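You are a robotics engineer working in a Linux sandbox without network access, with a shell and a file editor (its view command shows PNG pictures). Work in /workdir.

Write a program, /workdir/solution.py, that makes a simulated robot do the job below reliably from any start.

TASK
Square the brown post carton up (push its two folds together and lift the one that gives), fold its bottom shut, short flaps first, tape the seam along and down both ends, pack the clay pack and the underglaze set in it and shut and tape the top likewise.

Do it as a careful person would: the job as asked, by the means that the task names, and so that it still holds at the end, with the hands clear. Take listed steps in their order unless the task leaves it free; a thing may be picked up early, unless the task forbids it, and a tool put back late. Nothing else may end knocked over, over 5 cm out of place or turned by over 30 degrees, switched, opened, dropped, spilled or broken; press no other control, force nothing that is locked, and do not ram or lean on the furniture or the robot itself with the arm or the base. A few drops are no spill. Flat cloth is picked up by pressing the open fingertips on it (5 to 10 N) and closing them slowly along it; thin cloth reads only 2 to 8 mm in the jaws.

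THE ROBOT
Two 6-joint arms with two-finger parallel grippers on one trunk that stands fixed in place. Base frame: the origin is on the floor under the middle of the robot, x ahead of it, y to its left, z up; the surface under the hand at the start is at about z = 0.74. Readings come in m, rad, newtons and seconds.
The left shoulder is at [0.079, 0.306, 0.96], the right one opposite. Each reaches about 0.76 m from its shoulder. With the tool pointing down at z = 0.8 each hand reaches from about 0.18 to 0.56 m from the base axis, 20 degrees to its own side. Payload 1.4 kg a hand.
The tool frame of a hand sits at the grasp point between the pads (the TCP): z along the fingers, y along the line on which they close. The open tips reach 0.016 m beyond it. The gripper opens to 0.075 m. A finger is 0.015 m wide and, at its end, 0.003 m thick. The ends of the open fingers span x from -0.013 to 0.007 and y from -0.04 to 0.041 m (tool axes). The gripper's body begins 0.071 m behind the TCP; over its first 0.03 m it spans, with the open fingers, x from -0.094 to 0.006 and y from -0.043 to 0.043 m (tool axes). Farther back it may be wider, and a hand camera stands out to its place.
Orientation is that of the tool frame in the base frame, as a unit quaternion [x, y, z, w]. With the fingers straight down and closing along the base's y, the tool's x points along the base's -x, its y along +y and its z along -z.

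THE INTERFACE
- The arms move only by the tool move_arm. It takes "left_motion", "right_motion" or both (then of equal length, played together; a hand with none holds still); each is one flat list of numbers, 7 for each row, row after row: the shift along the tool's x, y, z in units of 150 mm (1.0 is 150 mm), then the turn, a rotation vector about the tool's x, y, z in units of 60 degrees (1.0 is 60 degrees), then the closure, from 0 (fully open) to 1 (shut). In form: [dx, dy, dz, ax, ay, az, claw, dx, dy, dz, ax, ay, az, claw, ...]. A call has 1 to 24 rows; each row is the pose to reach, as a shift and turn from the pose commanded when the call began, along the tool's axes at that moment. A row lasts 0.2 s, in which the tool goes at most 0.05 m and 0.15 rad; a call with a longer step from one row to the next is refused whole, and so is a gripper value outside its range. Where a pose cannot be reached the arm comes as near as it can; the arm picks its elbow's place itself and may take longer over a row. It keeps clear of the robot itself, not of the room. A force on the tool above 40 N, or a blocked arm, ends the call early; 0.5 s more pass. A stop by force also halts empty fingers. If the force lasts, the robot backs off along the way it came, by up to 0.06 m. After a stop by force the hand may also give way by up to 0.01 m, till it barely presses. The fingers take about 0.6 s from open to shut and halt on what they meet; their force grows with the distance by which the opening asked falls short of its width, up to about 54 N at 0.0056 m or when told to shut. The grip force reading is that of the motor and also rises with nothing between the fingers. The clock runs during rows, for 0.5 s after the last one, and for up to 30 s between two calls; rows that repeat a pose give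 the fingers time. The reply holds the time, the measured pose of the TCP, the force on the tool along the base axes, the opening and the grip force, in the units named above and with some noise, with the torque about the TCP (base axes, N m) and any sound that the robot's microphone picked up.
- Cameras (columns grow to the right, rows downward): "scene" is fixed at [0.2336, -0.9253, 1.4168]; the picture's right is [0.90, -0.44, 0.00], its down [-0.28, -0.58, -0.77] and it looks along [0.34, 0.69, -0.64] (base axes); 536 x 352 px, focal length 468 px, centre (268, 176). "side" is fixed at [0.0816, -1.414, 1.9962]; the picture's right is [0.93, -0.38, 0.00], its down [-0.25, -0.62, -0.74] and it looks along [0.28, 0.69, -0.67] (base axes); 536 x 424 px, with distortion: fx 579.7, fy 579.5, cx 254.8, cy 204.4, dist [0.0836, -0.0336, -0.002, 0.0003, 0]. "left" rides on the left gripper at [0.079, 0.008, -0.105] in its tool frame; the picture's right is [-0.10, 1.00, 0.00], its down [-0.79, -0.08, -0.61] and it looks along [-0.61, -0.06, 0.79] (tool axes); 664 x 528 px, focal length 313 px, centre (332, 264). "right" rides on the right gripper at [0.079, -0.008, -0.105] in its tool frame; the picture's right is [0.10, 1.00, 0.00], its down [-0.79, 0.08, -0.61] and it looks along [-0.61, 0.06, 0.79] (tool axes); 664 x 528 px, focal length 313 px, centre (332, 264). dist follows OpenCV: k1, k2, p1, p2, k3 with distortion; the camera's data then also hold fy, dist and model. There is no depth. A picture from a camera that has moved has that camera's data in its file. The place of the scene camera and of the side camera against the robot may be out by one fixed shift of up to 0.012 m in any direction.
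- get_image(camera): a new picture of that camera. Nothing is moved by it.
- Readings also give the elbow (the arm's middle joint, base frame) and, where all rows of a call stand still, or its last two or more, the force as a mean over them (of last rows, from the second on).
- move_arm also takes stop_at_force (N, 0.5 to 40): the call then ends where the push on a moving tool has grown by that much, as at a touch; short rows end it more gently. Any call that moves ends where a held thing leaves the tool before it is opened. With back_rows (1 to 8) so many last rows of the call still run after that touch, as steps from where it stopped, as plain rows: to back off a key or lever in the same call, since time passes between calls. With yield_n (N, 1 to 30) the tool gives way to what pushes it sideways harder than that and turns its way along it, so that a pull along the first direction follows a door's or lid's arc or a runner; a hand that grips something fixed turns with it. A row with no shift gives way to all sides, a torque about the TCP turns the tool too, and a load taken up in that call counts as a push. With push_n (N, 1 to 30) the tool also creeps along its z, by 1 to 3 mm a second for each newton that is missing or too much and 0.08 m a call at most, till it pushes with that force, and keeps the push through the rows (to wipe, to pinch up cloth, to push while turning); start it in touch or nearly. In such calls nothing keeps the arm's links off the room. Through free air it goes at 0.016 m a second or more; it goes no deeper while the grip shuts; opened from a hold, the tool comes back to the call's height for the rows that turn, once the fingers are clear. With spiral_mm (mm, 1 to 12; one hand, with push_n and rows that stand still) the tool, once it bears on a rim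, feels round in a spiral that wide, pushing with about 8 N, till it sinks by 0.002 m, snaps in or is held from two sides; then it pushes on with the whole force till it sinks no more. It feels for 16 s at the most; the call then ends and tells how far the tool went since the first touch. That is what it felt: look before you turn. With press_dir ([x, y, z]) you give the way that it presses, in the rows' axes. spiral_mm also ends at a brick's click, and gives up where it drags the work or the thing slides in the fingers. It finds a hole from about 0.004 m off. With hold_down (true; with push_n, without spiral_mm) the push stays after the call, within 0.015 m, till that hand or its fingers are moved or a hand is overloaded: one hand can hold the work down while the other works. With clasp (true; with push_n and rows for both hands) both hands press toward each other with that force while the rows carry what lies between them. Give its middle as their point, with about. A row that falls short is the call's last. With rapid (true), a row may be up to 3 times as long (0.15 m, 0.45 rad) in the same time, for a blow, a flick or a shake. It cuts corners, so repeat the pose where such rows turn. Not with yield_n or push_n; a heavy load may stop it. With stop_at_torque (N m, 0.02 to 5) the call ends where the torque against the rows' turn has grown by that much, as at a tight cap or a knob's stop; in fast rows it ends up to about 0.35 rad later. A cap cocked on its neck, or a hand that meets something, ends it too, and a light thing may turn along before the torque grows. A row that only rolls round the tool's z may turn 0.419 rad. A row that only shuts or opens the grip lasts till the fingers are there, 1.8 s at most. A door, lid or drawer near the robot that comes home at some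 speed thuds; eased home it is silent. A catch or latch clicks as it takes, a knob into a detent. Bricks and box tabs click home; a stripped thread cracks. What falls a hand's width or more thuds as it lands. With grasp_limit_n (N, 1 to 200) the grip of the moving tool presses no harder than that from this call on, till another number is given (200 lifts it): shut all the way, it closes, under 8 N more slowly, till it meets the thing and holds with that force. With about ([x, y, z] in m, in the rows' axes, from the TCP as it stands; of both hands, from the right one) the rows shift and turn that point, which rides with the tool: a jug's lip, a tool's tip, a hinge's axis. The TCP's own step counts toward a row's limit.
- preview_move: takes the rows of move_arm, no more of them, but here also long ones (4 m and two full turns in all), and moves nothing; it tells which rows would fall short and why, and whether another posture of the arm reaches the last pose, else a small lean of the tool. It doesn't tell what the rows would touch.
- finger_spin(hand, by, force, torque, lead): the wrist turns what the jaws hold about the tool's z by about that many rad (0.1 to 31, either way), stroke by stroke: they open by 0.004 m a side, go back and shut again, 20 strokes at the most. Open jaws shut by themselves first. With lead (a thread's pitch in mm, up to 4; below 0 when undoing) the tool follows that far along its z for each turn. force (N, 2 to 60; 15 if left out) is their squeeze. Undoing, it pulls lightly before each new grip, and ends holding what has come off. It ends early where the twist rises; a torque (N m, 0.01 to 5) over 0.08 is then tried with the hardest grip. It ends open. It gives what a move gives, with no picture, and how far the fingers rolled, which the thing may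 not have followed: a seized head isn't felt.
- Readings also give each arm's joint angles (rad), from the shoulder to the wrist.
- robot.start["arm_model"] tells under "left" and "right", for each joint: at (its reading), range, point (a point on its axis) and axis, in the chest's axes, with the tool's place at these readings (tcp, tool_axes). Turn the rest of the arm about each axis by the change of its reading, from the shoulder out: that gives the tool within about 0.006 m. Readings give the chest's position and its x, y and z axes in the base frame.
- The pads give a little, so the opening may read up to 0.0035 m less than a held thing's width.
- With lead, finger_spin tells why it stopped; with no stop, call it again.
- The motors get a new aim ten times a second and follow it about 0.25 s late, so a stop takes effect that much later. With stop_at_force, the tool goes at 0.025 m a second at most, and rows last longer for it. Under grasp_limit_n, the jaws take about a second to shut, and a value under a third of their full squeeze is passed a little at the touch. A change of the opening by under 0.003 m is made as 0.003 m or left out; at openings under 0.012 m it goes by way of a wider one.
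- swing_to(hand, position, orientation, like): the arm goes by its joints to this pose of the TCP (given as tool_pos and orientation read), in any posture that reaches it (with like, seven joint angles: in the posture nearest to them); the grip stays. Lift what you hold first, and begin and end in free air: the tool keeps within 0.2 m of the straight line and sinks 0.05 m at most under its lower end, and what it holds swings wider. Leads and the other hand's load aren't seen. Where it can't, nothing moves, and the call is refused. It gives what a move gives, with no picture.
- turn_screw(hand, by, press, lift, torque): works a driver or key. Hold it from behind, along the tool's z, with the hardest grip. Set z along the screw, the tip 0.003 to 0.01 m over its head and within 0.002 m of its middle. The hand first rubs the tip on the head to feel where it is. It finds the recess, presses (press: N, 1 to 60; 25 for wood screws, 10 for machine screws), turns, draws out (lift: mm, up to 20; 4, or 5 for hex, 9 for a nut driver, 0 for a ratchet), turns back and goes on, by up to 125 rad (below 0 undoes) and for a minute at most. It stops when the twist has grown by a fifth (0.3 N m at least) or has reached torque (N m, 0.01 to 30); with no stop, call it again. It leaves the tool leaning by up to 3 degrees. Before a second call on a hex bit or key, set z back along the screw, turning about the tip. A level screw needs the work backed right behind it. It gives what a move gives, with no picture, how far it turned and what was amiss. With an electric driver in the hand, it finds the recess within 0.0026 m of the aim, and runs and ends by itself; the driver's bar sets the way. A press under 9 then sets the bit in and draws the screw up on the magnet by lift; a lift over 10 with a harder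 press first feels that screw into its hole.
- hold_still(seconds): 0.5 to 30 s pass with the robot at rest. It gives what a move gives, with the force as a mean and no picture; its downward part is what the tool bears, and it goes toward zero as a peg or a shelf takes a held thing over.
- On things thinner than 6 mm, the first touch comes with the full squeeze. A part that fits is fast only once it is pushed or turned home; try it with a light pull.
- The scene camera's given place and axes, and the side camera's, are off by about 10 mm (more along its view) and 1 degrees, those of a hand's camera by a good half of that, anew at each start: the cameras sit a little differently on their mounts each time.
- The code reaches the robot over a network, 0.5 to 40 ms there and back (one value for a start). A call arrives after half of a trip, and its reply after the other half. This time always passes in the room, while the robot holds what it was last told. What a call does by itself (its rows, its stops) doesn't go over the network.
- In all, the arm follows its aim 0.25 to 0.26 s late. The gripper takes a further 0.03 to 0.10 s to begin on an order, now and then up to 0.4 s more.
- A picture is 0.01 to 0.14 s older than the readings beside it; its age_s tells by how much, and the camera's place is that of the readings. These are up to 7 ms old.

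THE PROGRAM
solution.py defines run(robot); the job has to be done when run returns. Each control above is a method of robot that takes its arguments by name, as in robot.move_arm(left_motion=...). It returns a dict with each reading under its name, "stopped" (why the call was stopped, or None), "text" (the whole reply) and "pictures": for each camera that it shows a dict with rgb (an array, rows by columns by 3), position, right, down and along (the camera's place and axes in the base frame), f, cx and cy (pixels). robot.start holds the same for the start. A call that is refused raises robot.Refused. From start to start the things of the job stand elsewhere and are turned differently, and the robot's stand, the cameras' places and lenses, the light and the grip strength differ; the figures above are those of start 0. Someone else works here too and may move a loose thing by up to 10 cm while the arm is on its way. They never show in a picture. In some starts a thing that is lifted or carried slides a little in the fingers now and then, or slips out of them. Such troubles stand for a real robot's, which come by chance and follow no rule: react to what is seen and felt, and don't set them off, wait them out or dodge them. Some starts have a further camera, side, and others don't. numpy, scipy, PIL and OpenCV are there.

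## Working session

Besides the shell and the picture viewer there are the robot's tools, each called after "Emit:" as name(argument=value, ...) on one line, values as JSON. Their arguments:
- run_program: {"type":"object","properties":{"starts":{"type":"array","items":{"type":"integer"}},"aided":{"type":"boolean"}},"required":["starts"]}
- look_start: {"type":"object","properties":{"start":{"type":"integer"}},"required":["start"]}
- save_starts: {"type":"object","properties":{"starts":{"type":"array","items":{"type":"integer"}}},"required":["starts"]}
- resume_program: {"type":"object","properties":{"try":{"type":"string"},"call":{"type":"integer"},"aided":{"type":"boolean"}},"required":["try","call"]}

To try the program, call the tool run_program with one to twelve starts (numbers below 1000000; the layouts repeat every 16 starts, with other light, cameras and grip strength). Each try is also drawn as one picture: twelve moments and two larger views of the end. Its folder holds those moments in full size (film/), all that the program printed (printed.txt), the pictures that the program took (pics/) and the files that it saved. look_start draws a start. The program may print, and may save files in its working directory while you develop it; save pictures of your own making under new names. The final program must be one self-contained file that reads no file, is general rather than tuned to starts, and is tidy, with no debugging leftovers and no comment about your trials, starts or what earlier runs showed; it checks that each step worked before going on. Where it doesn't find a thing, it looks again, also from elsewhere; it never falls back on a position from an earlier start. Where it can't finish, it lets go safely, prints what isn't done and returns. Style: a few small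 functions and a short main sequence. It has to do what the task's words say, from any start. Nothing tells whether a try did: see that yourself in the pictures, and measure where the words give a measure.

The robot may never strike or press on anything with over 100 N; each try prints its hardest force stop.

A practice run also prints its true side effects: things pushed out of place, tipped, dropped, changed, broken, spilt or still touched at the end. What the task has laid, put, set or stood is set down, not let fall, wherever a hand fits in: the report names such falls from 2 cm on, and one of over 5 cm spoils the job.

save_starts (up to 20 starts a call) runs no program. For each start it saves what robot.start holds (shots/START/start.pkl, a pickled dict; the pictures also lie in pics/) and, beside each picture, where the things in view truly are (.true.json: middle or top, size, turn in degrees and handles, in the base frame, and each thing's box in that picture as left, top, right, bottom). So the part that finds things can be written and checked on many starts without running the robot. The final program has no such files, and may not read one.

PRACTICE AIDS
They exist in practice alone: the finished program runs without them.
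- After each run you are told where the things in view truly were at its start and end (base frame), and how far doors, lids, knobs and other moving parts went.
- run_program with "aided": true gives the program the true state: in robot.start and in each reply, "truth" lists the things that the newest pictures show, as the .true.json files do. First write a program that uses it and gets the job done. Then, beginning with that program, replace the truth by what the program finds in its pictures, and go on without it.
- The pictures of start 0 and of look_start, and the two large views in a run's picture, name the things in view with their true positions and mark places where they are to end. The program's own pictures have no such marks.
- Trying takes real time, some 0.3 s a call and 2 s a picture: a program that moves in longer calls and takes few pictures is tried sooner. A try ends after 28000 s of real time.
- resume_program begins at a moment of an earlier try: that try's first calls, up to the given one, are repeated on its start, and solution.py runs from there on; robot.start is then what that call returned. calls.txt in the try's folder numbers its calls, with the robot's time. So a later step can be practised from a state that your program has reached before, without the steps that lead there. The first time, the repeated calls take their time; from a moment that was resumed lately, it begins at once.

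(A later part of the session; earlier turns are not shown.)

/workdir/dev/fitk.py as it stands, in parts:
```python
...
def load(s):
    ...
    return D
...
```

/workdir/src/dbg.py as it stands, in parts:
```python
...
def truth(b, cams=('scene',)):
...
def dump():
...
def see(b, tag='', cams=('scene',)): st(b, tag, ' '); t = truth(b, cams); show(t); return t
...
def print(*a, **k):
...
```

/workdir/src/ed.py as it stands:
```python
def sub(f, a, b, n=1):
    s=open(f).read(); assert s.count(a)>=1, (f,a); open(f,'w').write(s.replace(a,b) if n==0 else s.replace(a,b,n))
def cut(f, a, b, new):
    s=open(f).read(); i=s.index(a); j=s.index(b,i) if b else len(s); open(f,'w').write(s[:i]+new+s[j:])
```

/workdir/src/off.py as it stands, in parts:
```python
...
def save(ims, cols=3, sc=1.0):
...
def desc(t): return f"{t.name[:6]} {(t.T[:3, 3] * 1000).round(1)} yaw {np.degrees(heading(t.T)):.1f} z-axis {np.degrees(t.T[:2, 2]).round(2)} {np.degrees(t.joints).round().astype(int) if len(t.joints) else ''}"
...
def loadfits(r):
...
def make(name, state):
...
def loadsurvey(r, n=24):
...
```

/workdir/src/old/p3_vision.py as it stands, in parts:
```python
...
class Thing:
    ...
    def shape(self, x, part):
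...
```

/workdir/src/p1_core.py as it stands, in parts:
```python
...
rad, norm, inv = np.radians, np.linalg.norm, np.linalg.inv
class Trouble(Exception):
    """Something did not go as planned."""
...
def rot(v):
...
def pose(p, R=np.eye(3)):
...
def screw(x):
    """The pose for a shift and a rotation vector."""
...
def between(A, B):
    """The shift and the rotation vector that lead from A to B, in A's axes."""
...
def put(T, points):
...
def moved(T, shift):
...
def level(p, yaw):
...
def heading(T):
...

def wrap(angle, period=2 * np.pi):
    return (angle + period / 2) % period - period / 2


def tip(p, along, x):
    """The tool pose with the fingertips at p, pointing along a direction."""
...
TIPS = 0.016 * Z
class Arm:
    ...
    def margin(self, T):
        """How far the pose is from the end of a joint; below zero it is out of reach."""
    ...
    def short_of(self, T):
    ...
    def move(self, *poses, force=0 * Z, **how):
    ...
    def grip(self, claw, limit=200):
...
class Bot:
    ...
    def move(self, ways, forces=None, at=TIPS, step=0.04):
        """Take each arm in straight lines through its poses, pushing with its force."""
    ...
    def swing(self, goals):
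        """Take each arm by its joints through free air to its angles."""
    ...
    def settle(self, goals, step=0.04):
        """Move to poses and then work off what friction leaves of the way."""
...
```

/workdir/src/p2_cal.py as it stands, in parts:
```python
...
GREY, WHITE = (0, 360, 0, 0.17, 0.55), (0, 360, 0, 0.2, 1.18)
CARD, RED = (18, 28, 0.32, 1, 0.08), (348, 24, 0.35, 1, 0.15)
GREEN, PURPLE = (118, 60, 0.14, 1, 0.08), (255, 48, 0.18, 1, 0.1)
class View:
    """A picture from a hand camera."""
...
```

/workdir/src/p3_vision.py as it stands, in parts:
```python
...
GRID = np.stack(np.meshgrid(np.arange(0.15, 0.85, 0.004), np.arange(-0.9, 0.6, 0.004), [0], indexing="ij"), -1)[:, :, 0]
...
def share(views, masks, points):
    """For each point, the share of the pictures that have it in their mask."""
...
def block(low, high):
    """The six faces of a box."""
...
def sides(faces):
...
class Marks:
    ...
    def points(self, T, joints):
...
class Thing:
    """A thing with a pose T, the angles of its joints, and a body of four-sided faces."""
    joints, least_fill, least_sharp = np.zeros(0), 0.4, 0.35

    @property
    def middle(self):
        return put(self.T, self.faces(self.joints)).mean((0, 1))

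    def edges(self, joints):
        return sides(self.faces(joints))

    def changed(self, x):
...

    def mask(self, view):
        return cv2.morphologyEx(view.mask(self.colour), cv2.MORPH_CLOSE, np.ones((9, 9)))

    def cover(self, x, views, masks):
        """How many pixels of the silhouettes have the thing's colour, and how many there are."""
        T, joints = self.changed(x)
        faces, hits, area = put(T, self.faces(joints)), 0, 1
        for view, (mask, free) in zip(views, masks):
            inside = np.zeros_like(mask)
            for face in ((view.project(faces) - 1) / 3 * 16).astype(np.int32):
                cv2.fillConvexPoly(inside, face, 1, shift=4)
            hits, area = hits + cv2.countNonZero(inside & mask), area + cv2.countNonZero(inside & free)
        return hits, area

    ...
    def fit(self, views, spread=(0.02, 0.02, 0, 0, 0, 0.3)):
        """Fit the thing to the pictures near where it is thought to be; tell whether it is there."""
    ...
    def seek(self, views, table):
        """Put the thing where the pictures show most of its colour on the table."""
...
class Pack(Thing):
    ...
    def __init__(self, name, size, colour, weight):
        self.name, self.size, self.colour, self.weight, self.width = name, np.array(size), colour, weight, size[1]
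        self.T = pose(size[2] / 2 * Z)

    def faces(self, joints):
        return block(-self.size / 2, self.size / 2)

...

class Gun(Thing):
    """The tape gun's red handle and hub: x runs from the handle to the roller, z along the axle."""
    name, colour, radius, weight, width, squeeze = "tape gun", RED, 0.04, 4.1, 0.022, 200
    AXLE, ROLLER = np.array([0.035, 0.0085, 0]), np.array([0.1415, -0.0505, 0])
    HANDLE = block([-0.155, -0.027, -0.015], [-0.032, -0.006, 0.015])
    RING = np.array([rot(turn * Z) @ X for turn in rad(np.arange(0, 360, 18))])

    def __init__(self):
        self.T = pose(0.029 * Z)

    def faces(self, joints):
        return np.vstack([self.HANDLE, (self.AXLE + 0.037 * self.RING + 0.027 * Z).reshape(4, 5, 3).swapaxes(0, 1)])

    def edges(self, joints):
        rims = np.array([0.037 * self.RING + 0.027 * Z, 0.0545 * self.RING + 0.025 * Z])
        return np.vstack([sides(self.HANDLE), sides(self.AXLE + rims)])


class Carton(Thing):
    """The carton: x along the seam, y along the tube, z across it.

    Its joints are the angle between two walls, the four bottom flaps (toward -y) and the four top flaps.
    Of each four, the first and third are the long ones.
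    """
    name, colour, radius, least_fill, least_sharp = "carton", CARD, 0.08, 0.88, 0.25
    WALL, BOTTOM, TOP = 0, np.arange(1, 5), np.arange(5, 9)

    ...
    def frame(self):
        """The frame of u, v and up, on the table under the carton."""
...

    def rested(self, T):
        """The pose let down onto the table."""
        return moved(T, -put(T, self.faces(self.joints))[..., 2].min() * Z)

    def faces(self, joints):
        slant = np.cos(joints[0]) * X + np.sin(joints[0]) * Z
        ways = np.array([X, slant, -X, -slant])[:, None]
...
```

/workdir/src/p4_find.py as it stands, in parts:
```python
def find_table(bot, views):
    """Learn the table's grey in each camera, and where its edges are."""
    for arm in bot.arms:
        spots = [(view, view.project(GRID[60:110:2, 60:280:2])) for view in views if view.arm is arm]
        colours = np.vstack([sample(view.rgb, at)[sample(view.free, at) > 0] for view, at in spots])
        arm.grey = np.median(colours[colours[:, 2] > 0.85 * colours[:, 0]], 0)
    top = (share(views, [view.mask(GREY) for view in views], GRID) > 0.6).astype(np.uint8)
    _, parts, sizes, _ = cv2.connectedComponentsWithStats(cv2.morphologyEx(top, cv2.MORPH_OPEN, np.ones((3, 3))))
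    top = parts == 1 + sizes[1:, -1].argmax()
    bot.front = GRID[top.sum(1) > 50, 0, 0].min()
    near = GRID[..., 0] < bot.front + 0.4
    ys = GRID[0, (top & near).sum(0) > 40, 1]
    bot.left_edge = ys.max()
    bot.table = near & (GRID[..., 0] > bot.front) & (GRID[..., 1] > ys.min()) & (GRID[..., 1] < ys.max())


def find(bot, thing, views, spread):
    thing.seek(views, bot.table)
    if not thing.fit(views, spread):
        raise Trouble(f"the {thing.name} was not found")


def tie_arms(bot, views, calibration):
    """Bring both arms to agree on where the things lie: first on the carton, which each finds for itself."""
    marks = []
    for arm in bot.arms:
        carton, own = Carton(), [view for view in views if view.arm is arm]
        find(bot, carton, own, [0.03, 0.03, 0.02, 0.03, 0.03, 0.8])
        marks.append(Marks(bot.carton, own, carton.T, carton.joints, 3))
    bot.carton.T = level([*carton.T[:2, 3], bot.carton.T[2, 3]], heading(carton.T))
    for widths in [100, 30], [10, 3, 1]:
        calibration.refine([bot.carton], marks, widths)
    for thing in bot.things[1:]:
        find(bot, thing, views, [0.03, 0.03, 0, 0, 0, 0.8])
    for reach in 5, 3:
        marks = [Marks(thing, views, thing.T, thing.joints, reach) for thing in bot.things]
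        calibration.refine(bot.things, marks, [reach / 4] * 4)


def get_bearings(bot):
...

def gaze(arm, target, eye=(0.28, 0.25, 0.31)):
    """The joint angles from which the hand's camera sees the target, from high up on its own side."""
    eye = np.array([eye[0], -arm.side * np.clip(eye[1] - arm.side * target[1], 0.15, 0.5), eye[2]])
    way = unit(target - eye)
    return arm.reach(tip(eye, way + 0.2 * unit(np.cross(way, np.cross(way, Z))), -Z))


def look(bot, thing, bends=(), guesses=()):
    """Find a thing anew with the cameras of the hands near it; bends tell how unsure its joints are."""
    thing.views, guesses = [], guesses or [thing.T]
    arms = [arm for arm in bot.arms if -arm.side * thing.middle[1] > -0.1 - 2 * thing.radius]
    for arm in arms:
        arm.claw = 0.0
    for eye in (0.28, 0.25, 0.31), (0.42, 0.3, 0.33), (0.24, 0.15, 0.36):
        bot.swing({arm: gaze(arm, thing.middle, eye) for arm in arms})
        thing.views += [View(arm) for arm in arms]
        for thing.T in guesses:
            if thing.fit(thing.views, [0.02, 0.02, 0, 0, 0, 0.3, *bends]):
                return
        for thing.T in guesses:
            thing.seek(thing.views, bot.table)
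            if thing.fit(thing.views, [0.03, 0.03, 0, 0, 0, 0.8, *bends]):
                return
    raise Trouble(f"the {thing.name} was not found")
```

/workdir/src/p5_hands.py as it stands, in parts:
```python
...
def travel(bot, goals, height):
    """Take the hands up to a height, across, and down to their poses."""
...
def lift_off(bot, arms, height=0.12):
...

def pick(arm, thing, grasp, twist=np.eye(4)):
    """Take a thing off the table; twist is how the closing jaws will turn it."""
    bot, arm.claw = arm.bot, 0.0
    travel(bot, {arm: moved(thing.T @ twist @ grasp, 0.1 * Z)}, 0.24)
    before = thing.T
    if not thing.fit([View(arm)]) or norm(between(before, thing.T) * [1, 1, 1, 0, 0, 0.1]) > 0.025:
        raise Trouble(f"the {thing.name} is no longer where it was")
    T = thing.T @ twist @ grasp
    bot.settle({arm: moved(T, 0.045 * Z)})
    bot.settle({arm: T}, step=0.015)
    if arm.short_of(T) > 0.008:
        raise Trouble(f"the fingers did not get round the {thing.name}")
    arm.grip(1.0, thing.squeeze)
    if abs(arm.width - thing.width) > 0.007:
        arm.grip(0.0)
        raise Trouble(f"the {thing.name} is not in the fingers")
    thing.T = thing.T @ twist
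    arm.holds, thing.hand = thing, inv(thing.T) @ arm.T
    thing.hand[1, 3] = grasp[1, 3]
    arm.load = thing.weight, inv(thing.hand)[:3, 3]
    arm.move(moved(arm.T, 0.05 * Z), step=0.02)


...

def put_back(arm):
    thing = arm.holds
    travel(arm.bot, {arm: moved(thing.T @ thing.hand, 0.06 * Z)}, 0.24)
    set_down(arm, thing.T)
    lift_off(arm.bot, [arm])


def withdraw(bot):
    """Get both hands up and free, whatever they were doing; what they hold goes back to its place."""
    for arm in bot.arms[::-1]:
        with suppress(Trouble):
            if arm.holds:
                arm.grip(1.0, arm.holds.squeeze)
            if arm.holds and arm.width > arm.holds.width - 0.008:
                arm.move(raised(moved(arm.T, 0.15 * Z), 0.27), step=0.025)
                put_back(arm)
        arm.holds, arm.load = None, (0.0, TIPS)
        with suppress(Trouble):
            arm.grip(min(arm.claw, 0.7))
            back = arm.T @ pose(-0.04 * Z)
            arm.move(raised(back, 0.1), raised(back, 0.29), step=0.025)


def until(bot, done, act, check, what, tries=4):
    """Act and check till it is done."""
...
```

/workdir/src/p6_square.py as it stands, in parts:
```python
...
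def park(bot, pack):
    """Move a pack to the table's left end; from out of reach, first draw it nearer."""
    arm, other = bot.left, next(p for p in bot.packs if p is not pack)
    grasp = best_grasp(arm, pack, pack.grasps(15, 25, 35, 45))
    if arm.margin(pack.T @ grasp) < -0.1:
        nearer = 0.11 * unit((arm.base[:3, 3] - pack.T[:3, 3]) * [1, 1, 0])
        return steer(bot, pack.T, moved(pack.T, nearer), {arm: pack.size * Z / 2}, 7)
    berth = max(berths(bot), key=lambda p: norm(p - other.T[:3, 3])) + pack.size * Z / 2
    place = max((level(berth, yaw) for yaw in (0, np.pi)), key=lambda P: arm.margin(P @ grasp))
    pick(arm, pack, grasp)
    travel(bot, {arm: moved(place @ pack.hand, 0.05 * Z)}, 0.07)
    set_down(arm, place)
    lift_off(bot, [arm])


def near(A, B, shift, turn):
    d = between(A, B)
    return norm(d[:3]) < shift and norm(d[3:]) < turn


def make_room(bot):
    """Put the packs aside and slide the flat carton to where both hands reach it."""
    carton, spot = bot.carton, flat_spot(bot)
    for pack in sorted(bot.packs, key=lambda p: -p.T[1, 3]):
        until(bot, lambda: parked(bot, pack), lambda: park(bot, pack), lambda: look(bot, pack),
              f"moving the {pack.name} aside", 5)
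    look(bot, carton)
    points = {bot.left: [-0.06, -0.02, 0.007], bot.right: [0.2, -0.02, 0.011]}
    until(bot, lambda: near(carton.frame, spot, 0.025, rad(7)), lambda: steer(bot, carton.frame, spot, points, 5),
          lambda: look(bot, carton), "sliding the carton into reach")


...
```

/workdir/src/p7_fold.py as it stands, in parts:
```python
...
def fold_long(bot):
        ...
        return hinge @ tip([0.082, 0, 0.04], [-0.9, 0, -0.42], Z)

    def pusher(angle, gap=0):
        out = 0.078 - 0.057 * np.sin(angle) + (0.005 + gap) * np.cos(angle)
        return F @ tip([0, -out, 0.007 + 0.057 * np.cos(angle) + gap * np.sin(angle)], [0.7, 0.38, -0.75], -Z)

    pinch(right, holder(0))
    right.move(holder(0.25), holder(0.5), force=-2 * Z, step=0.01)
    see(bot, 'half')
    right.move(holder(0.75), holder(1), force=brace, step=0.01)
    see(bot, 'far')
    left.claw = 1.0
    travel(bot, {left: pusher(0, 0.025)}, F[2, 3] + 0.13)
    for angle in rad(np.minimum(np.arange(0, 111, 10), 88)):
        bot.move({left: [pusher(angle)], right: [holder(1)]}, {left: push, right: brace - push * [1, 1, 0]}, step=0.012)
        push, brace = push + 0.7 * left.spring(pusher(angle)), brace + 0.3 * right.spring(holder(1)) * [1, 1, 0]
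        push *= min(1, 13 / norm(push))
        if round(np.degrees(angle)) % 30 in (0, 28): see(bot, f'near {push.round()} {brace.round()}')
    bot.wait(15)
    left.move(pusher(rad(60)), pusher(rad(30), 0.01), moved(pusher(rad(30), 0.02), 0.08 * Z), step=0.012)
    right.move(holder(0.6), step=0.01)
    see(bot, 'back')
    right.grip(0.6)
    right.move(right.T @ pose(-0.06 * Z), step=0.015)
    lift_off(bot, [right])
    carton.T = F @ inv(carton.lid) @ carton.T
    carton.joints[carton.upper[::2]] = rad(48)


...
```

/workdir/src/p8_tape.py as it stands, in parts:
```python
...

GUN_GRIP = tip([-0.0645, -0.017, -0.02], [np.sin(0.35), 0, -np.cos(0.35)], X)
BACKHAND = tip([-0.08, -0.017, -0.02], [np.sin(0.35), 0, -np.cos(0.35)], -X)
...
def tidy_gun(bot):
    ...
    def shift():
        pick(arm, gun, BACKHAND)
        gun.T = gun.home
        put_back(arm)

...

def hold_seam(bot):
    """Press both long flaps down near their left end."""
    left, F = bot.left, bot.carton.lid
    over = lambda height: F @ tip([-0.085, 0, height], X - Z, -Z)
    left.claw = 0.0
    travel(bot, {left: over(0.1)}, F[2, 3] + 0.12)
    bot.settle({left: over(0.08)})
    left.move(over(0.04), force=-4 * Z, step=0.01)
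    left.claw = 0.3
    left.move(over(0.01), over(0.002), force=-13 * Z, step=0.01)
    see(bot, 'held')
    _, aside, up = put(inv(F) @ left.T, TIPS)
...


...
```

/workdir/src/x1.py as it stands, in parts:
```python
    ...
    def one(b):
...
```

View /workdir/v/a.png

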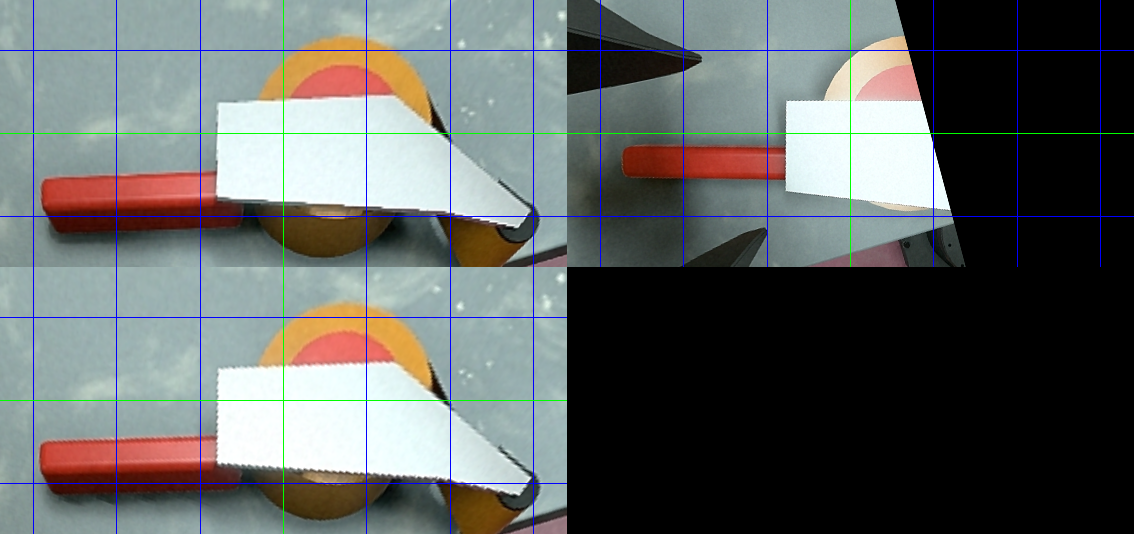

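```bash
cd /workdir/src; cat > e.py <<'E'
from ed import *
sub('p2_cal.py','(348, 24, 0.35, 1, 0.15)','(0, 14, 0.35, 1, 0.15)')
sub('p3_vision.py','''        return put(self.T, self.faces(self.joints)).mean((0, 1))

''','''        return put(self.T, self.painted(self.joints)).mean((0, 1))

    def painted(self, joints):
        """The faces that have the thing's colour."""
        return self.faces(joints)

    def rests(self):
        """The ways in which the thing may have come to lie."""
        return [self.T]

    def rested(self, T):
        """The pose let down onto the table."""
        return moved(T, -put(T, self.faces(self.joints))[..., 2].min() * Z)

''')
cut('p3_vision.py','''    def rested(self, T):
        """The pose let down onto the table."""
        return moved(T, -put(T, self.faces(self.joints))[..., 2].min() * Z)

    def faces(self, joints):
        slant''','''    def faces(self, joints):
        slant''','')
sub('p3_vision.py','faces, hits, area = put(T, self.faces(joints)), 0, 1','faces, hits, area = put(T, self.painted(joints)), 0, 1')
cut('p3_vision.py','class Gun','class Carton','''def ring(radius, z):
    """Points round the tape gun's axle."""
    return np.array([[0.035, 0.0085, z] + radius * rot(turn * Z) @ X for turn in rad(np.arange(0, 360, 18))])


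def disc(points):
    return points.reshape(4, -1, 3).swapaxes(0, 1)


class Gun(Thing):
    """The tape gun: x runs from the red handle to the roller, z along the axle from the side plate to the red hub."""
    name, colour, radius, weight, width, squeeze = "tape gun", RED, 0.04, 4.1, 0.024, 200
    least_fill, least_sharp = 0.6, 0.45
    ROLLER, HANDLE = np.array([0.1415, -0.0505, 0]), block([-0.155, -0.027, -0.015], [-0.032, -0.006, 0.015])
    PLATE = np.array([[[-0.039, 0.02, -0.029], [0.067, 0.021, -0.029], [0.15, -0.058, -0.029], [-0.039, -0.037, -0.029]]])
    HUB, RIMS = ring(0.037, 0.027), np.array([ring(0.0545, 0.025), ring(0.0545, -0.025)])
    BODY = np.vstack([HANDLE, PLATE, *map(disc, RIMS), np.hstack([sides(RIMS[:1]), sides(RIMS[1:])[:, ::-1]])])
    EDGES = np.vstack([sides(faces) for faces in (HANDLE, PLATE, RIMS, HUB[None])])

    def __init__(self):
        self.T = pose(0.029 * Z)

    @property
    def flat(self):
        return self.T[2, 2] > 0.7

    def faces(self, joints):
        return self.BODY

    def edges(self, joints):
        return self.EDGES

    def painted(self, joints):
        return np.vstack([self.HANDLE, disc(self.HUB)]) if self.flat else self.HANDLE

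    def rests(self):
        return [self.rested(pose(0 * Z, rot(yaw * Z) @ rot(-slope * Y) @ rot(roll * X)))
                for roll, slope in rad([[0, 0], [180, 0], [90, 7], [-90, 21]]) for yaw in rad(np.arange(0, 360, 45))]


''')
sub('p3_vision.py','''    def mask(self, view):
        mask = cv2.morphologyEx(view.mask(self.colour), cv2.MORPH_OPEN''','''    def rests(self):
        return [self.rested(level(0 * Z, yaw) @ pose(0 * Z, rot(roll * X))) for roll in rad([0, 90]) for yaw in rad([0, 60, 120])]

    def mask(self, view):
        mask = cv2.morphologyEx(view.mask(self.colour), cv2.MORPH_OPEN''')
cut('p4_find.py','def find(bot','def tie_arms','''def find(bot, thing, views, guesses, spread=(0.04, 0.04, 0, 0, 0, 0.6)):
    """Search the whole table for a thing that lies like one of the guesses."""
    found, before = [], (thing.T, thing.joints)
    for thing.T in guesses:
        thing.seek(views, bot.table)
        if thing.fit(views, spread):
            found.append((thing.filled + thing.sharp, thing.T, thing.joints))
        thing.T, thing.joints = before
    if not found:
        raise Trouble(f"the {thing.name} was not found")
    _, thing.T, thing.joints = max(found, key=lambda fit: fit[0])


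''')
sub('p4_find.py','find(bot, carton, own, [0.03, 0.03, 0.02, 0.03, 0.03, 0.8])','find(bot, carton, own, [carton.T], [0.03, 0.03, 0.02, 0.03, 0.03, 0.8])')
sub('p4_find.py','find(bot, thing, views, [0.03, 0.03, 0, 0, 0, 0.8])','find(bot, thing, views, [level(thing.T[:3, 3], yaw) for yaw in rad([0, 120, 240])])')
E
python3 e.py
cat > o_9.py <<'E'
from off import *
class B: table=np.ones(GRID.shape[:2],bool)
for r,sets in (('059_start6',[(406,),(429,),(406,423,429)]),('059_start5',[(314,),(339,),(314,332,339)])):
    V,F=loadfits(r)
    for ns in sets:
        g=Gun(); vs=[V[n] for n in ns]; t0=time.time(); res=[]
        for k,T in enumerate(g.rests()):
            g.T=T; g.seek(vs,B.table); ok=g.fit(vs,(0.04,0.04,0,0,0,0.6)); res.append((round(g.filled+g.sharp,2),int(ok),k//8,round(g.filled,2),round(g.sharp,2),(g.T[:3,3]*1000).round().tolist(),round(np.degrees(heading(g.T)))))
        res.sort(reverse=True); print(r,ns,round(time.time()-t0),vs[0].truth['red tape gun']['centre'],vs[0].truth['red tape gun']['yaw'])
        seen=set()
        for x in res[:2]: print('    ',x)
        print('     other',next(x for x in res if x[2]!=res[0][2] or abs(x[6]-res[0][6])>20))
for r in (1,3,5,6):
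    V,F=loadfits(f'059_start{r}')
    for f in F:
        g=f[5].get('red tape gun')
        if f[0]=='tape gun' and g and g.get('tilt',0)<10 and len(f[1])<4:
            t=make(f[0],f[2]); ok=t.fit([V[n] for n in f[1]],*f[4]); print(r,f[1],int(ok),f'f{t.filled:.2f} s{t.sharp:.2f}',((t.T[:3,3]+.74*Z-g['centre'])*1000).round(),((f[3][0][:3,3]+.74*Z-g['centre'])*1000).round(),round(np.degrees(heading(t.T))-g['yaw'],1))
E
python3 o_9.py
```

```text
059_start6 (406,) 6 [0.391, -0.402, 0.767] 107.0
     (np.float64(1.44), 1, 3, np.float64(0.86), np.float64(0.58), [926.0, 535.0, 50.0], -47)
     (np.float64(1.44), 1, 1, np.float64(0.94), np.float64(0.49), [977.0, 613.0, 25.0], -26)
     other (np.float64(1.44), 1, 1, np.float64(0.94), np.float64(0.49), [977.0, 613.0, 25.0], -26)
059_start6 (429,) 6 [0.391, -0.402, 0.767] 107.0
     (np.float64(1.46), 1, 1, np.float64(0.8), np.float64(0.66), [391.0, -397.0, 25.0], 105)
     (np.float64(1.45), 1, 1, np.float64(0.8), np.float64(0.65), [391.0, -397.0, 25.0], 105)
     other (np.float64(1.18), 0, 2, np.float64(0.77), np.float64(0.41), [402.0, -405.0, 46.0], 90)
059_start6 (406, 423, 429) 13 [0.391, -0.402, 0.767] 107.0
     (np.float64(1.44), 1, 3, np.float64(0.86), np.float64(0.58), [926.0, 535.0, 50.0], -47)
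     (np.float64(1.4), 1, 0, np.float64(0.79), np.float64(0.6), [800.0, 605.0, 29.0], 179)
     other (np.float64(1.4), 1, 0, np.float64(0.79), np.float64(0.6), [800.0, 605.0, 29.0], 179)
059_start5 (314,) 4 [0.53, -0.35, 0.789] 99.0
     (np.float64(1.58), 1, 2, np.float64(0.92), np.float64(0.66), [577.0, -354.0, 46.0], 81)
     (np.float64(1.58), 1, 2, np.float64(0.88), np.float64(0.69), [574.0, -353.0, 46.0], 83)
     other (np.float64(1.54), 1, 3, np.float64(0.9), np.float64(0.63), [546.0, -341.0, 50.0], 94)
059_start5 (339,) 4 [0.53, -0.35, 0.789] 99.0
     (np.float64(1.47), 1, 2, np.float64(0.9), np.float64(0.57), [580.0, -354.0, 46.0], 80)
     (np.float64(1.46), 1, 2, np.float64(0.9), np.float64(0.56), [580.0, -354.0, 46.0], 80)
     other (np.float64(1.39), 0, 2, np.float64(0.94), np.float64(0.44), [483.0, -420.0, 46.0], 180)
059_start5 (314, 332, 339) 11 [0.53, -0.35, 0.789] 99.0
     (np.float64(1.58), 1, 3, np.float64(0.96), np.float64(0.62), [538.0, -349.0, 50.0], 98)
     (np.float64(1.55), 1, 3, np.float64(0.95), np.float64(0.59), [536.0, -346.0, 50.0], 99)
     other (np.float64(1.38), 1, 2, np.float64(0.88), np.float64(0.5), [537.0, -351.0, 46.0], 99)
1 [263] 1 f0.98 s0.69 [-12.   5.   0.] [-12.   5.   0.] 0.4
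1 [306] 1 f0.85 s0.69 [-13.   3.   0.] [-13.   3.   0.] 1.6
1 [358] 1 f0.98 s0.73 [-11.   5.   0.] [-12.   5.   0.] 0.7
1 [405] 1 f0.89 s0.71 [-13.   3.   0.] [-13.   3.   0.] 1.9
1 [576] 1 f0.89 s0.76 [-14.   2.   0.] [-14.   2.   0.] 1.4
1 [593] 1 f0.89 s0.75 [-13.   4.   0.] [-13.   4.   0.] 1.5
1 [612] 1 f0.92 s0.75 [-14.   3.   0.] [-14.   4.   0.] 1.5
1 [630] 1 f0.98 s0.72 [-11.   5.   0.] [-11.   5.   0.] 1.3
1 [676] 1 f0.92 s0.71 [-14.   5.   0.] [-14.   5.   0.] 1.0
5 [274] 1 f0.97 s0.73 [ 8. -5.  0.] [ 7. -5.  0.] -0.6
6 [256] 1 f0.84 s0.69 [-1.  1.  0.] [-1.  1.  0.] 0.5
6 [272] 1 f0.96 s0.73 [-2. -1.  0.] [-2. -1.  0.] 0.5
6 [319] 1 f0.86 s0.68 [1. 1. 0.] [-1.  1.  0.] 1.2
6 [385] 1 f0.96 s0.67 [-2. -1.  0.] [-2. -1.  0.] 0.9
```

```bash
cd /workdir/src; cat o_2.py; cat > e.py <<'E'
from ed import *
sub('p3_vision.py','least_fill, least_sharp = 0.6, 0.45','least_fill, least_sharp = 0.7, 0.45')
sub('p3_vision.py','''    joints, least_fill, least_sharp = np.zeros(0), 0.4, 0.35
''','''    joints, least_fill, least_sharp, sure = np.zeros(0), 0.4, 0.35, True
''')
sub('p3_vision.py','''    def rested(self, T):''','''    def adopt(self, T, joints):
        self.T, self.joints, self.sure = T, joints, True

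    def rested(self, T):''')
sub('p3_vision.py','''        self.name, self.size, self.colour, self.weight, self.width = name, np.array(size), colour, weight, size[1]
        self.T = pose(size[2] / 2 * Z)
''','''        self.name, self.size, self.colour, self.weight = name, np.array(size), colour, weight
        self.T = pose(size[2] / 2 * Z)

    @property
    def width(self):
        return self.size[1]

    def adopt(self, T, joints):
        """A pack on its side counts as a narrower and taller one."""
        if T[2, 2] < 0.5:
            self.size = self.size[[0, 2, 1]]
        super().adopt(level(T[:3, 3], heading(T)), joints)
''')
sub('p4_find.py','''    _, thing.T, thing.joints = max(found, key=lambda fit: fit[0])''','''    thing.adopt(*max(found, key=lambda fit: fit[0])[1:])''')
cut('p4_find.py','def look(',None,'''def look(bot, thing, bends=(), guesses=()):
    """Find a thing anew, first where it should be, then on the whole table; bends tell how unsure its joints are."""
    thing.views, guesses, middle = [], guesses or [thing.T], thing.middle
    arms = [arm for arm in bot.arms if -arm.side * middle[1] > -0.1 - 2 * thing.radius]

    def glance(arms, target, eye):
        for arm in arms:
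            arm.claw = 0.0
        bot.swing({arm: gaze(arm, target, eye) for arm in arms})
        thing.views += [View(arm) for arm in arms]

    def search():
        find(bot, thing, thing.views, thing.rests() or guesses, [0.04, 0.04, 0, 0, 0, 0.6, *bends])

    for eye in EYES:
        glance(arms, middle, eye)
        for thing.T in guesses:
            if thing.sure and thing.fit(thing.views, [0.02, 0.02, 0, 0, 0, 0.3, *bends]):
                return
    with suppress(Trouble):
        return search()
    for y, eye in zip((0.25, 0, -0.25), EYES):
        glance(bot.arms, np.array([bot.front + 0.2, y, 0]), eye)
    search()
''')
sub('p4_find.py','def gaze(arm, target, eye=(0.28, 0.25, 0.31)):','''EYES = (0.28, 0.25, 0.31), (0.42, 0.3, 0.33), (0.24, 0.15, 0.36)


def gaze(arm, target, eye):''')
sub('p3_vision.py','''        """The ways in which the thing may have come to lie."""
        return [self.T]''','''        """The ways in which the thing may lie after a fall."""
        return []''')
sub('p4_find.py',"bot.left_edge = ys.max()","bot.right_edge, bot.left_edge = ys.min(), ys.max()")
E
python3 e.py
```

```text
from off import *
import off
NAMES = {'carton': 'brown post carton', 'tape gun': 'red tape gun'}
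for r in sys.argv[1:]:
    b, V = loadsurvey(r); off.survey = lambda b: V; t0 = time.time()
    try: get_bearings(b)
    except Trouble as e: print(r, e, [(t.name[:4], round(getattr(t, 'filled', 0), 2), round(getattr(t, 'sharp', 0), 2)) for t in b.things]); continue
    print(r, 'time %.0f' % (time.time() - t0), 'front', round(b.front, 3), round(b.left_edge, 3), [(t.name[:4], round(t.filled, 2), round(t.sharp, 2)) for t in b.things[1:]])
    for arm in b.arms: print('   ', arm.name, np.degrees(arm.zero).round(1), (arm.base[:3, 3] * 1000).round(), np.degrees(Rotation.from_matrix(arm.base[:3, :3]).as_rotvec()).round(1))
    W, F = loadfits(r); s = '   '
    for f in F:
        if len(f[1]) > 2: continue
        vs = [W[n] for n in f[1]]; g = f[5].get(NAMES.get(f[0], f[0]))
        if g is None: continue
        for v in vs: v.C = getattr(b, v.hand).camera(v.read)
        t = make(f[0], f[3]); t.least_fill = 0.5; t.fit(vs); p = put(t.T, -0.0765 * Z) if t.name == 'carton' else t.T[:3, 3]; p0 = put(f[3][0], -0.0765 * Z) if t.name == 'carton' else f[3][0][:3, 3]
        s += f"{f[0][0] + f[0][1]}{len(vs)} {((p - g['centre'])[:2] * 1000).round().astype(int)}/{((p0 - g['centre'])[:2] * 1000).round().astype(int)} s{t.sharp:.2f}; "
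        if len(s) > 420: break
    print(s)
```

```bash
cd /workdir/src; cat > e.py <<'E'
from ed import *
cut('p5_hands.py','def pick(','def put_back','''def pick(arm, thing, grasp):
    """Take a thing off the table."""
    bot, arm.claw, before = arm.bot, 0.0, thing.T
    travel(bot, {arm: moved(thing.T @ grasp, 0.1 * Z)}, 0.24)
    thing.sure = False
    if not thing.fit([View(arm)], [0.02, 0.02, 0.006, 0, 0, 0.3]) or not near(before, thing.T, 0.025, rad(15)):
        raise Trouble(f"the {thing.name} is no longer where it was")
    thing.T = thing.rested(thing.T)
    T = thing.T @ grasp
    bot.settle({arm: moved(T, 0.045 * Z)})
    bot.settle({arm: T}, step=0.015)
    if arm.short_of(T) > 0.008:
        raise Trouble(f"the fingers did not get round the {thing.name}")
    arm.grip(1.0, thing.squeeze)
    if abs(arm.width - thing.width) > 0.007:
        arm.grip(0.0)
        raise Trouble(f"the {thing.name} is not in the fingers")
    arm.holds, thing.hand = thing, grasp @ screw(between(T, arm.T) * [1, 0, 1, 0, 1, 0])
    arm.load = thing.weight, inv(thing.hand)[:3, 3]
    arm.move(moved(arm.T, 0.05 * Z), step=0.02)


def set_down(arm, place, claw=0.0):
    """Lower the held thing to a pose and let go of it."""
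    bot, thing = arm.bot, arm.holds
    T = place @ thing.hand
    bot.settle({arm: moved(T, 0.02 * Z)}, step=0.02)
    if arm.short_of(moved(T, 0.02 * Z)) > 0.012:
        raise Trouble(f"something is in the way of the {thing.name}")
    arm.load = 0.0, TIPS
    arm.move(moved(T, -0.004 * Z), step=0.006)
    arm.move(arm.T)
    arm.grip(claw)
    arm.holds, thing.T, thing.sure = None, place, True
    arm.move(arm.T @ pose(-0.06 * Z), step=0.02)


def carry(arm, place, height, claw=0.0):
    """Take the held thing to a place on the table."""
    travel(arm.bot, {arm: moved(place @ arm.holds.hand, 0.05 * Z)}, height)
    set_down(arm, place, claw)
    lift_off(arm.bot, [arm])


''')
cut('p5_hands.py','def put_back','def withdraw','')
sub('p5_hands.py','put_back(arm)','carry(arm, arm.holds.T, 0.24)')
cut('p6_square.py','def near(','def make_room','')
sub('p1_core.py','def wrap(','''def near(A, B, shift, turn):
    d = between(A, B)
    return norm(d[:3]) < shift and norm(d[3:]) < turn


def wrap(''')
sub('p6_square.py','''    travel(bot, {arm: moved(place @ pack.hand, 0.05 * Z)}, 0.07)
    set_down(arm, place)
    lift_off(bot, [arm])
''','''    carry(arm, place, 0.07)
''')
sub('p6_square.py','{arm: pack.size * Z / 2}, 7)','{arm: pack.size * Z / 2}, 4.5)')
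sub('p7_fold.py','np.minimum(np.arange(0, 111, 10), 88)','np.minimum(np.arange(0, 111, 10), 94)')
sub('p7_fold.py',"        if round(np.degrees(angle)) % 30 in (0, 28): see(bot, f'near {push.round()} {brace.round()}')\n","    see(bot, f'near {push.round()} {brace.round()}')\n")
sub('p7_fold.py',"    see(bot, 'half')\n","")
sub('p7_fold.py',"    see(bot, 'back')\n","")
cut('p8_tape.py','GUN_GRIP = ','def hold_seam','''def across_handle(roll, lean, way, x=-0.085, depth=0.015):
    """A tool pose across the gun's handle, in the gun's frame."""
    return pose([x, -0.0165, 0], rot(roll * X)) @ tip(-depth * Z, [np.sin(lean), 0, -np.cos(lean)], way * X)


def shift_gun(bot, goal):
    """Take the gun as near to a pose as the wrist allows. If it is not lying on its side plate, roll it over instead."""
    arm, gun = bot.right, bot.gun
    grasps = [across_handle(roll, lean, way) for roll in rad([0, 90, 180, 270]) for lean in rad([10, 22, 35]) for way in (1, -1)]
    places = [goal @ level(0 * Z, turn) for turn in rad(np.arange(0, 360, 10))]
    if not gun.flat:
        roll = np.arctan2(gun.T[2, 1], gun.T[2, 2])
        roll = rad(-95) if abs(roll) > rad(135) else 0.28 * roll
        places = [gun.rested(bench(bot) @ pose(0.06 * Y, rot(turn * Z) @ rot(roll * X))) for turn in rad(np.arange(0, 360, 10))]

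    def ease(choice):
        G, P = choice
        return (2 * min(arm.margin(gun.T @ G), 0.05) + min(arm.margin(P @ G), 0.2 - 0.15 * gun.flat)
                - 0.1 * (gun.T @ G)[2, 2] - 0.1 * gun.flat * norm(between(goal, P)))

    grasp, place = max(((G, P) for G in grasps if (gun.T @ G)[2, 2] < -0.6 for P in places), key=ease)
    pick(arm, gun, grasp)
    carry(arm, place, 0.07 if gun.flat else 0.12, 0.0 if gun.flat else 0.33)
    gun.sure = near(place, level(place[:3, 3], heading(place)), 1, 0.1)


def bench(bot):
    """Where the gun lies between two strips."""
    return level([max(0.47, bot.front + 0.14), max(bot.right_edge + 0.17, -0.48), 0.029], rad(45))


def lay_gun(bot, goal):
    gun = bot.gun
    look(bot, gun)
    until(bot, lambda: near(gun.T, goal, 0.03, rad(14)), lambda: shift_gun(bot, goal), lambda: look(bot, gun),
          "laying the tape gun in its place", 8)


def tidy_gun(bot):
    lay_gun(bot, bot.gun.home)


''')
E
python3 e.py; sed -i "s/round(b.left_edge, 3),/round(b.left_edge, 3), 'right-gun', round(b.right_edge - b.gun.T[1,3], 3),/" o_2.py; (python3 o_2.py 059_start0 059_start2 059_start5 | grep -v '^    [lr]' | cut -c1-200 &  python3 o_2.py 059_start1 059_start3 059_start6 | grep -v '^    [lr]' | cut -c1-200; wait)
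```

```text
059_start1 time 85 front 0.342 0.368 right-gun -0.022 [('tape', np.float64(0.26), np.float64(0.12)), ('clay', np.float64(0.97), np.float64(0.79)), ('unde', np.float64(0.93), np.float64(0.8))]
   un1 [-11   2]/[-15  -1] s0.70; un1 [-11   3]/[-15   2] s0.76; cl1 [ 2 -4]/[ 1 -7] s0.70; cl2 [-18   1]/[-17   1] s0.62; cl1 [ 4 -3]/[ 0 -5] s0.87; cl2 [-19   0]/[-18   1] s0.64; cl1 [ 13 -12]/[ 10 
059_start3 the tape gun was not found [('cart', 0, 0), ('tape', np.float64(0.28), np.float64(0.15)), ('clay', 0, 0), ('unde', 0, 0)]
059_start6 time 66 front 0.302 0.42 right-gun -0.232 [('tape', np.float64(0.5), np.float64(0.28)), ('clay', np.float64(0.93), np.float64(0.84)), ('unde', np.float64(0.91), np.float64(0.87))]
   cl1 [0 2]/[-3  0] s0.49; cl1 [0 2]/[-3  0] s0.86; un1 [ 7 -2]/[ 4 -3] s0.71; un2 [-3  2]/[-4  2] s0.77; un1 [4 0]/[ 2 -1] s0.77; un2 [-3  4]/[-4  3] s0.72; un1 [2 1]/[ 0 -1] s0.62; un1 [-1  4]/[-1 
059_start0 time 92 front 0.354 0.268 right-gun -0.211 [('tape', np.float64(0.51), np.float64(0.31)), ('clay', np.float64(0.87), np.float64(0.72)), ('unde', np.float64(0.88), np.float64(0.47))]
   cl2 [2 2]/[12 -3] s0.75; cl2 [0 3]/[12 -3] s0.73; cl2 [0 3]/[12 -2] s0.62; cl1 [2 2]/[2 7] s0.70; cl1 [4 8]/[11 -4] s0.69; un2 [5 3]/[15  2] s0.60; un2 [2 3]/[13  0] s0.67; un2 [0 2]/[15  1] s0.65;
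059_start2 time 106 front 0.25 0.268 right-gun -0.045 [('tape', np.float64(0.26), np.float64(0.25)), ('clay', np.float64(0.91), np.float64(0.8)), ('unde', np.float64(0.93), np.float64(0.85))]
   
059_start5 time 64 front 0.258 0.364 right-gun -0.239 [('tape', np.float64(0.31), np.float64(0.38)), ('clay', np.float64(0.9), np.float64(0.83)), ('unde', np.float64(0.97), np.float64(0.91))]
   un1 [10 -5]/[ 0 -8] s0.85; un1 [13 -6]/[ 4 -4] s0.84; cl1 [10 -5]/[ 5 -9] s0.85; cl1 [12 -5]/[ 5 -5] s0.87; ca2 [ 5 -9]/[ 7 -6] s0.66; ca2 [ 6 -6]/[ 6 -6] s0.21; ca2 [ 9 -6]/[ 8 -5] s0.72; ca2 [ 9 
```

```bash
cd /workdir/src; cat > o_c.py <<'E'
"""cache calibrated surveys"""
from off import *
import off
for r in sys.argv[1:]:
    b, V = loadsurvey(r); off.survey = lambda b: V; _find = off.find
    def stop(bot, thing, *a):
        if thing.name == 'tape gun': raise Trouble('x')
        _find(bot, thing, *a)
    off.find = stop
    try: get_bearings(b)
    except Trouble as e: print(r, e)
    off.find = _find
    pickle.dump(([v.C for v in V], [a.grey for a in b.arms], b.table), open(f'/workdir/v/{r}.pk', 'wb'))
E
cat >> off.py <<'E'
def cached(r):
    b, V = loadsurvey(r); Cs, G, b.table = pickle.load(open(f'/workdir/v/{r}.pk', 'rb'))
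    for v, C in zip(V, Cs): v.C = C
    b.left.grey, b.right.grey = G
    return b, V
E
(python3 o_c.py 059_start1 059_start0 059_start5 & python3 o_c.py 059_start3 059_start2 059_start6; wait)
cat > o_9.py <<'E'
from off import *
ims=[]
for r in (1,2,3):
    b,V=cached(f'059_start{r}'); g=Gun()
    votes=share(V,[g.mask(v) for v in V],GRID+0.04*Z)
    im=np.dstack([votes*255,b.table*90,b.table*90]).astype(np.uint8)[::-1,::-1]; ims.append(np.ascontiguousarray(im))
    for yaw in (0,120,240):
        g.T=level(0.029*Z,rad(yaw)); g.seek(V,b.table); p=g.middle; ok=g.fit(V,(0.04,0.04,0,0,0,0.6)); print(r,yaw,p.round(3),ok,round(g.filled,2),round(g.sharp,2),desc(g))
save(ims,3,1)
E
python3 o_9.py
```

```text
059_start3 x
059_start2 x
059_start6 x
059_start1 x
059_start0 x
059_start5 x
1 0 [ 0.466 -0.536  0.041] True 0.85 0.65 tape g [ 547.2 -559.8   29. ] yaw 16.1 z-axis [0. 0.] 
1 120 [ 0.466 -0.536  0.041] False 0.55 0.3 tape g [ 444.  -508.2   29. ] yaw 120.0 z-axis [0. 0.] 
1 240 [ 0.466 -0.536  0.041] False 0.26 0.12 tape g [ 452.9 -569.    29. ] yaw -120.0 z-axis [0. 0.] 
2 0 [ 0.394 -0.696  0.041] True 0.79 0.79 tape g [ 464.5 -656.9   29. ] yaw 33.1 z-axis [0. 0.] 
2 120 [ 0.394 -0.696  0.041] False 0.62 0.49 tape g [ 372.  -668.2   29. ] yaw 120.0 z-axis [0. 0.] 
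2 240 [ 0.394 -0.696  0.041] False 0.26 0.25 tape g [ 380.9 -729.    29. ] yaw -120.0 z-axis [0. 0.] 
3 0 [ 0.442 -0.548  0.041] False 0.45 0.33 tape g [ 477.1 -542.9   29. ] yaw 0.0 z-axis [0. 0.] 
3 120 [ 0.442 -0.548  0.041] False 0.46 0.2 tape g [ 420.  -520.2   29. ] yaw 120.0 z-axis [0. 0.] 
3 240 [ 0.442 -0.548  0.041] False 0.28 0.15 tape g [ 428.9 -581.    29. ] yaw -120.0 z-axis [0. 0.] 
(175, 1125, 3)
```

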